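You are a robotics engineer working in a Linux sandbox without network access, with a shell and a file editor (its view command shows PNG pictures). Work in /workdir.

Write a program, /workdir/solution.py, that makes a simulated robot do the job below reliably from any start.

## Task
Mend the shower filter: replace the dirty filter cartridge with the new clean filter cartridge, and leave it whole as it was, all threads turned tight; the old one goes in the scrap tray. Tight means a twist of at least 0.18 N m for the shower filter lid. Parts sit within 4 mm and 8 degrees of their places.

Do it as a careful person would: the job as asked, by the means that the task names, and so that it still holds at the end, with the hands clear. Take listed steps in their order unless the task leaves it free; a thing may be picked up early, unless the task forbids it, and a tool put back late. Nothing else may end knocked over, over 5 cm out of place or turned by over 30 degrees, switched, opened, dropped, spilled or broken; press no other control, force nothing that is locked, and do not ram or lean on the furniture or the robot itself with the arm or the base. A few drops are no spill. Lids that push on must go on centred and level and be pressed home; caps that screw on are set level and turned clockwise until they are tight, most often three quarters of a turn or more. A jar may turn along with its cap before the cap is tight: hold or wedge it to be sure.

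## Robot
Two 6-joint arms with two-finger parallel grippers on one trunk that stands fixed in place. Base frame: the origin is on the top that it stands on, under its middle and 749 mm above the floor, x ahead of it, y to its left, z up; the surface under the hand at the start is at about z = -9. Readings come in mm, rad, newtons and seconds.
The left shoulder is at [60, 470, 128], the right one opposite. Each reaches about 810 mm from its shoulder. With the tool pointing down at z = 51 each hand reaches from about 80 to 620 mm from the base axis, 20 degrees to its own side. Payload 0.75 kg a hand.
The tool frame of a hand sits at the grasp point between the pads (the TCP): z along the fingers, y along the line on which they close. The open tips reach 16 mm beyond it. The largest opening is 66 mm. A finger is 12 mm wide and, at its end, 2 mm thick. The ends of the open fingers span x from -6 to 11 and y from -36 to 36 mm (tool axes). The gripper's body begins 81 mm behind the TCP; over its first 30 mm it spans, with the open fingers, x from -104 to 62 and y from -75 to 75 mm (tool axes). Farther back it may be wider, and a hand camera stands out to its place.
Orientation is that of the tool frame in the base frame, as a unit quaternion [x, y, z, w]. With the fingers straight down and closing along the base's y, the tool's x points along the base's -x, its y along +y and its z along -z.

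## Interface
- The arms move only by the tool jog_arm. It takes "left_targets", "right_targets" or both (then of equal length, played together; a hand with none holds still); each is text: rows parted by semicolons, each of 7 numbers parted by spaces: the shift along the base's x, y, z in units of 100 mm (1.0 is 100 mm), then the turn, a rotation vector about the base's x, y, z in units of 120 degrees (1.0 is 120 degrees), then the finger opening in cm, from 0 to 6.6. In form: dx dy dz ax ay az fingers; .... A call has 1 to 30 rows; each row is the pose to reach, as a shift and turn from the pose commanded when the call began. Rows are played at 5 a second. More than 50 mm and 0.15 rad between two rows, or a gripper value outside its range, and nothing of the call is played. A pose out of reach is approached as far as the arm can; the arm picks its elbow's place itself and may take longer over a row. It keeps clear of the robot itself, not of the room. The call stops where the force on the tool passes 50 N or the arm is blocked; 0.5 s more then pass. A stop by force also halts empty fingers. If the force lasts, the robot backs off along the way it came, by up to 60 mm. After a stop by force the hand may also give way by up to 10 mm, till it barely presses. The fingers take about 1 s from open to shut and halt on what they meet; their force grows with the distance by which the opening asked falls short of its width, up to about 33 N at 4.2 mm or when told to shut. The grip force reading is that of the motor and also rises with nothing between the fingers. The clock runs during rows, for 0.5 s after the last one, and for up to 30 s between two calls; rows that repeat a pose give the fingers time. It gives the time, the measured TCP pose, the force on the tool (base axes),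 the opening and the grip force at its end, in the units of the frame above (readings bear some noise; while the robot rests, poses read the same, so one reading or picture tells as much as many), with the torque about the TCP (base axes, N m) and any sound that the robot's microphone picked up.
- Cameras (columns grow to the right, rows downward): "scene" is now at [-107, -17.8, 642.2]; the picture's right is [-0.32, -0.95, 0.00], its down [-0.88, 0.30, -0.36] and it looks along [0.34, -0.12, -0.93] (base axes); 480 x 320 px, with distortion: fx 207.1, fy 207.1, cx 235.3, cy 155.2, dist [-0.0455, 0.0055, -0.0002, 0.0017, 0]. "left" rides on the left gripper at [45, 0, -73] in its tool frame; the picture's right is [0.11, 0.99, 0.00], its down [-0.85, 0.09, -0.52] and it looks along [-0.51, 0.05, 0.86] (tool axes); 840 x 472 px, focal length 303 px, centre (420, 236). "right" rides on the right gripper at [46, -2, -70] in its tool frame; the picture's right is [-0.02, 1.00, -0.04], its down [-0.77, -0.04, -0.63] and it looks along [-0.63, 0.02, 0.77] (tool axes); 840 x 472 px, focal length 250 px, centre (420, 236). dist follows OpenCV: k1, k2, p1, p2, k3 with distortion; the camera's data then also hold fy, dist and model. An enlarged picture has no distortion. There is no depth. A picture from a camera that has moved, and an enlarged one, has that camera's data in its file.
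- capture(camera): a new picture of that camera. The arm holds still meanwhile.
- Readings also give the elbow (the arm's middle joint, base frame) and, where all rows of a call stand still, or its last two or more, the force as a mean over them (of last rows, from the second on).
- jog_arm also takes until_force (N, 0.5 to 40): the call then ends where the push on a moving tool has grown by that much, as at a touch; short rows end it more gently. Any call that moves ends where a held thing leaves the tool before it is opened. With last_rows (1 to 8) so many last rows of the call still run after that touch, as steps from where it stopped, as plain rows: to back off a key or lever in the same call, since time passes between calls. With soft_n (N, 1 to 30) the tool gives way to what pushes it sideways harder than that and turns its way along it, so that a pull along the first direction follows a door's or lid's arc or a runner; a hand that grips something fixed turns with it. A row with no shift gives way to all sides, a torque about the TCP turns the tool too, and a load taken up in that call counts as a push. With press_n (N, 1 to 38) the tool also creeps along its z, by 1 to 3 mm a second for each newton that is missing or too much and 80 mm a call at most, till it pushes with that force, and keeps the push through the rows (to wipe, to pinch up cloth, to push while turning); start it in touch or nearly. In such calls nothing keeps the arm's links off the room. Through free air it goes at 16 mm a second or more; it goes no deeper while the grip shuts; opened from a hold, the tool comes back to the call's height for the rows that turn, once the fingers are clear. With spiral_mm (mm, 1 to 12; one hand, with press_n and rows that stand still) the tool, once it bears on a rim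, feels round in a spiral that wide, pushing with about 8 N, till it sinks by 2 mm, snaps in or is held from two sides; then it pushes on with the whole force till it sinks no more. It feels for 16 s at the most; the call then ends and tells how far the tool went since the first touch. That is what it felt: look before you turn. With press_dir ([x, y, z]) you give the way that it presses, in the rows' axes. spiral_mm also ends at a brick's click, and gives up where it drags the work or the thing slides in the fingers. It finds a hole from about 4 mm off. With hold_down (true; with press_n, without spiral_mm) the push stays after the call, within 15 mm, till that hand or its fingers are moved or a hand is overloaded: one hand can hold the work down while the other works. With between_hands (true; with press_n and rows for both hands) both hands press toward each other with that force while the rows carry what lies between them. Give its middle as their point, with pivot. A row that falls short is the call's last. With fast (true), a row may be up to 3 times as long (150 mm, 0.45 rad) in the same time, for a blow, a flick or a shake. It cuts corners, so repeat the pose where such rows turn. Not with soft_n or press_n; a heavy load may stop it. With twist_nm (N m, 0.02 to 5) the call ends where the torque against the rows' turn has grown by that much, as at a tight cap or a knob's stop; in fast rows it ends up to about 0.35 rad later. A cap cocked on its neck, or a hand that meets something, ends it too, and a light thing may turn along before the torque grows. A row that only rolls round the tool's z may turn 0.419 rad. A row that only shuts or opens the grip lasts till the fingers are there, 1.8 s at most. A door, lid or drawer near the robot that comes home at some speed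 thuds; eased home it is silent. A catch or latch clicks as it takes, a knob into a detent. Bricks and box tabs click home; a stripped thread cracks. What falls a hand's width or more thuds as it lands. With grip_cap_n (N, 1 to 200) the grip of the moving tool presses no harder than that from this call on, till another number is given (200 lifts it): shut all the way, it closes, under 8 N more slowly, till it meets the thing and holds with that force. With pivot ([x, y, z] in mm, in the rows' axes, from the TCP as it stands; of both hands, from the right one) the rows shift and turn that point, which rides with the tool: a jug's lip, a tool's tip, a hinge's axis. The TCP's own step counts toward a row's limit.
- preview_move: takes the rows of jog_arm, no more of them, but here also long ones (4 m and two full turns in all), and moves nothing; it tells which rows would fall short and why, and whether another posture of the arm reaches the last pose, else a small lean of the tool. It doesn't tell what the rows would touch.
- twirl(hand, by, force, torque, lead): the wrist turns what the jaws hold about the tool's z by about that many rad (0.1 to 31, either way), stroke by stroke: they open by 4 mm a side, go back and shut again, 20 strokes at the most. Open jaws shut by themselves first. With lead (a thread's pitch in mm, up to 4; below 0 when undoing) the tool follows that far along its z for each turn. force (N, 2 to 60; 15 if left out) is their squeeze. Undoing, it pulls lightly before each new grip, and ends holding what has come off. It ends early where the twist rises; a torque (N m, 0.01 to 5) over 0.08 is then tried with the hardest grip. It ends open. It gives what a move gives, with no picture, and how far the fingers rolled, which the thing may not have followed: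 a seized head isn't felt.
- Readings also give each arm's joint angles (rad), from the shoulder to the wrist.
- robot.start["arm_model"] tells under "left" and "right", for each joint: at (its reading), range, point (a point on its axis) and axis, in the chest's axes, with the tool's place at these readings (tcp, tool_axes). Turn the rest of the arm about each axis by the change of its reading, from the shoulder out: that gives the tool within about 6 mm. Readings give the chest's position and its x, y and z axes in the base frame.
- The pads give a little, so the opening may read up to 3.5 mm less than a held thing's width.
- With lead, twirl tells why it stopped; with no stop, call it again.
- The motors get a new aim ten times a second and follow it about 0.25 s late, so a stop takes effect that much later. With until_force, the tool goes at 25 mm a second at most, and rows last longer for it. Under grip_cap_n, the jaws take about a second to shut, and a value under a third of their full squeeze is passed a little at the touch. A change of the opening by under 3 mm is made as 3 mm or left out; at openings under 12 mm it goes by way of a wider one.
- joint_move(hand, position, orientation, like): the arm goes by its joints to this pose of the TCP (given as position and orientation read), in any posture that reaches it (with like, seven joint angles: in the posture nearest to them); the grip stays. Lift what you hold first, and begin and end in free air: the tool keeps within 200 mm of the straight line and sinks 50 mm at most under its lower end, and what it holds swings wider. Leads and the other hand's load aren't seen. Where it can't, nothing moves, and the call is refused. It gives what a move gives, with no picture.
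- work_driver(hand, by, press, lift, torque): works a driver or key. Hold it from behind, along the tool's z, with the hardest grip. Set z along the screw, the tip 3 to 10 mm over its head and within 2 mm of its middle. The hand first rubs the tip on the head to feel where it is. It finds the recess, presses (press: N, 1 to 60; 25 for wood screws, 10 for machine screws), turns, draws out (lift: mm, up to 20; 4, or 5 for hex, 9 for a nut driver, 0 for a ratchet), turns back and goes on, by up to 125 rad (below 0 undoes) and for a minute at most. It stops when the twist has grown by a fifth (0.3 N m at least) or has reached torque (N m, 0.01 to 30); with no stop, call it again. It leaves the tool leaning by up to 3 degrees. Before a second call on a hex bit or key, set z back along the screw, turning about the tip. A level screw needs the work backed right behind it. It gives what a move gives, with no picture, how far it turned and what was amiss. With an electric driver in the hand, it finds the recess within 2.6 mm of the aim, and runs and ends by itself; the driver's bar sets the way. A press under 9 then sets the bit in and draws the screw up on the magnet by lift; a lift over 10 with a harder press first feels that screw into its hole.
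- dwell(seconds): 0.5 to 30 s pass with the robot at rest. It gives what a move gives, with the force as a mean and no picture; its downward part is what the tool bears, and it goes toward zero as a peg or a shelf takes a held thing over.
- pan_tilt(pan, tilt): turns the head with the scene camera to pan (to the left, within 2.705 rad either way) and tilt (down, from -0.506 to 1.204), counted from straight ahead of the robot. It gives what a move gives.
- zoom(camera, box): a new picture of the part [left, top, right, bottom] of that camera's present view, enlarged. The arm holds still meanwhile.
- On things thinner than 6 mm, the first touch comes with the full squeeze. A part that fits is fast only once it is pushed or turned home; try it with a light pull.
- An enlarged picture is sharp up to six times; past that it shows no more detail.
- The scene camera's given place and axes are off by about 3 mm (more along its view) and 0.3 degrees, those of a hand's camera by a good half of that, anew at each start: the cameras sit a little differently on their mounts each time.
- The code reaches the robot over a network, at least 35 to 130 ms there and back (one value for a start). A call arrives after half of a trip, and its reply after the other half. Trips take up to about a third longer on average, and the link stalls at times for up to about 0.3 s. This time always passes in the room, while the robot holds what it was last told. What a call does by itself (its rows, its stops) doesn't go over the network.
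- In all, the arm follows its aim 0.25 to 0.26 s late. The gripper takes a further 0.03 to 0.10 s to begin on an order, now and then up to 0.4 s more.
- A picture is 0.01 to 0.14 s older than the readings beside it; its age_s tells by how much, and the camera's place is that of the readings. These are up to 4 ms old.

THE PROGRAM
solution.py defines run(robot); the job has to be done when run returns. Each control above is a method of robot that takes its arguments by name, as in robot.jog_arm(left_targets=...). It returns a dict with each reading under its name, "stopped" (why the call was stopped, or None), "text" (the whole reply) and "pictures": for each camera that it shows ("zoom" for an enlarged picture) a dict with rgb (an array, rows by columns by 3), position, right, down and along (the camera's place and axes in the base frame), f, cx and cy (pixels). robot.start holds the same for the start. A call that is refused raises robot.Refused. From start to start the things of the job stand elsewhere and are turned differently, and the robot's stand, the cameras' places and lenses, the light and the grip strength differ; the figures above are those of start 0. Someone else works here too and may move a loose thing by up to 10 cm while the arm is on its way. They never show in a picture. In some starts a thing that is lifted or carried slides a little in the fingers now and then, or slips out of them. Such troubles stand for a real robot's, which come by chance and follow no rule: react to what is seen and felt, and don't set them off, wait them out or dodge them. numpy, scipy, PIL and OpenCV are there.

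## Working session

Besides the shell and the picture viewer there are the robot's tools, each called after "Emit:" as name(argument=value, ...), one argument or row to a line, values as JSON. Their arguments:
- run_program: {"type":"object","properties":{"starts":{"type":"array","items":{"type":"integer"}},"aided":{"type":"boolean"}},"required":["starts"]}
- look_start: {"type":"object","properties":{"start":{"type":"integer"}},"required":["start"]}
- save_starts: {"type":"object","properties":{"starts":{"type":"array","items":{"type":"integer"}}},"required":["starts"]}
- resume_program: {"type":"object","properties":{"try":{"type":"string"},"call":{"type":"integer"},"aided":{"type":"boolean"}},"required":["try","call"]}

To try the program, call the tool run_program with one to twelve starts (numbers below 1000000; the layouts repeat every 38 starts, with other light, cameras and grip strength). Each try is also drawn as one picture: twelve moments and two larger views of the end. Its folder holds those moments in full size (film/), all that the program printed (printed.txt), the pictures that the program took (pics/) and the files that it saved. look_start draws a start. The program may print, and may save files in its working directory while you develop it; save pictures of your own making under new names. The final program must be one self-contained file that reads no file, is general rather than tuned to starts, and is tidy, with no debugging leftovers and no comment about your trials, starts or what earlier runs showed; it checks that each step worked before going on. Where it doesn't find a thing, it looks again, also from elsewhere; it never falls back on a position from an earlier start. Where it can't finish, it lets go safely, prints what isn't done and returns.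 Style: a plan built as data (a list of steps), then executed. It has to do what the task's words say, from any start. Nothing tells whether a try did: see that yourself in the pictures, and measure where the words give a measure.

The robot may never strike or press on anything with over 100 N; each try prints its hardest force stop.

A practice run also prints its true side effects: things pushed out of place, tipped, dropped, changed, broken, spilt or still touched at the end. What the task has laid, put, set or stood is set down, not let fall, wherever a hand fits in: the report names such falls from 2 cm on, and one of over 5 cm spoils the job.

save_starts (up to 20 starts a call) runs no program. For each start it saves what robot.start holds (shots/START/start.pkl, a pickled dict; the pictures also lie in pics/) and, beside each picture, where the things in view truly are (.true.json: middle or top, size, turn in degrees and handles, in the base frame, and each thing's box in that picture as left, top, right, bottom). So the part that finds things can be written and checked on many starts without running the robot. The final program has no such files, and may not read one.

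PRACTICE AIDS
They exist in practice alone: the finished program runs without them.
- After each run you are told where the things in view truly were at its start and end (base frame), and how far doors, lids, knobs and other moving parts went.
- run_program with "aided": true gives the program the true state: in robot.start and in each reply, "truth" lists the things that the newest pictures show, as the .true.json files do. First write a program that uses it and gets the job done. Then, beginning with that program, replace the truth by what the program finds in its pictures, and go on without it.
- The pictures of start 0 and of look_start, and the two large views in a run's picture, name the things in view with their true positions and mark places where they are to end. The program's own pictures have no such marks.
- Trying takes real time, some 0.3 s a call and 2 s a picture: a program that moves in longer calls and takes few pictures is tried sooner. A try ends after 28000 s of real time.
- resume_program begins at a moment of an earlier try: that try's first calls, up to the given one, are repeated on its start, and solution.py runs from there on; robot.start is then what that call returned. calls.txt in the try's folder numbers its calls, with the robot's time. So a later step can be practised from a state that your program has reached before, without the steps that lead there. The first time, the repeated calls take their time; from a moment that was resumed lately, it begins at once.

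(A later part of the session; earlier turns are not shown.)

View /tmp/m.png

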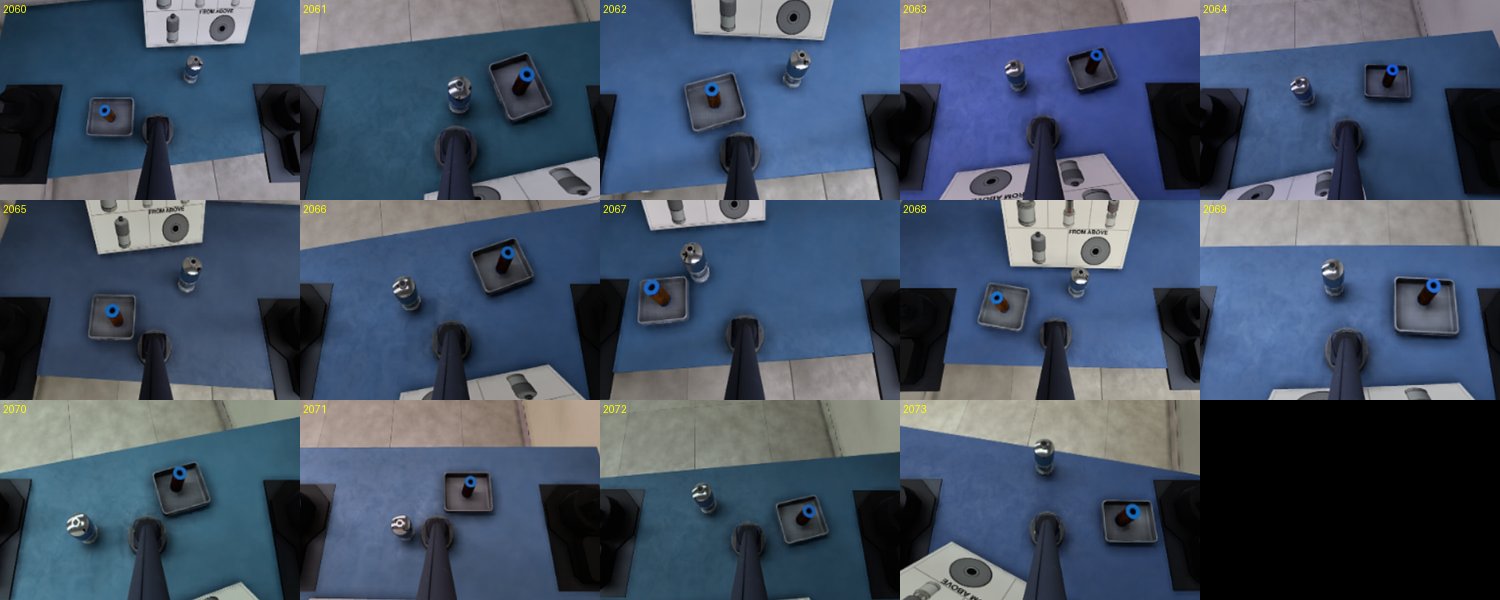

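```bash
cd /workdir && cmp solution.py final_072.py && cmp solution.py runs/075_start2073/solution.py && echo identical; python3 dev/lint.py; grep -nE "open\(|pickle|truth|dprint|sleep" solution.py | grep -v is_open; head -32 solution.py; cat runs/07[2-5]_*/printed.txt | sed 's/at 0\.[0-9]* N m//' | sort | uniq -c; cat runs/07[2-5]_*/printed.txt | grep -o "0\.[0-9]* N m" | sort | sed -n '1p;$p'
```

```text
identical
2258 lines
"""Replace the shower filter's dirty cartridge with the clean one.

The parts are found by fitting their outlines to the cameras' pictures, and the same sightings calibrate
the arms. One hand holds the housing from the side while the other turns the lid from above.
The steps are listed in PLAN, at the end. Lengths are in mm, in the base frame unless noted.
"""
import collections
import contextlib
import functools
import itertools
import math
from dataclasses import dataclass, replace
from typing import Callable

import cv2
import numpy as np
from scipy.spatial.transform import Rotation

UP = np.array([0.0, 0.0, 1.0])
ORIGIN = np.zeros(3)
SIDES = ("left", "right")
OTHER = {"left": "right", "right": "left"}
INWARD = {"left": -1, "right": 1}   # the way that an arm swings toward the middle


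class Trouble(Exception):
    """Something did not work out."""


class Refusal(Trouble):
    """The robot has refused a call; nothing has moved."""

     38 Done: the dirty cartridge is in the tray, the clean one is in the filter, and the lid is tight .
      2 While trying to set the lid level on its thread: something has been moved.
      1 While trying to set the lid level on its thread: the lid is not where it was.
      1 While trying to unscrew the lid and stand it aside: the left arm was held up: stopped (left hand): the held thing left the tool; the commanded pose is now the measured one.
      1 While trying to unscrew the lid and stand it aside: the lid has left the fingers.
      2 While trying to unscrew the lid and stand it aside: there is no way to put the lid down as it is held.
0.33 N m
0.60 N m
```

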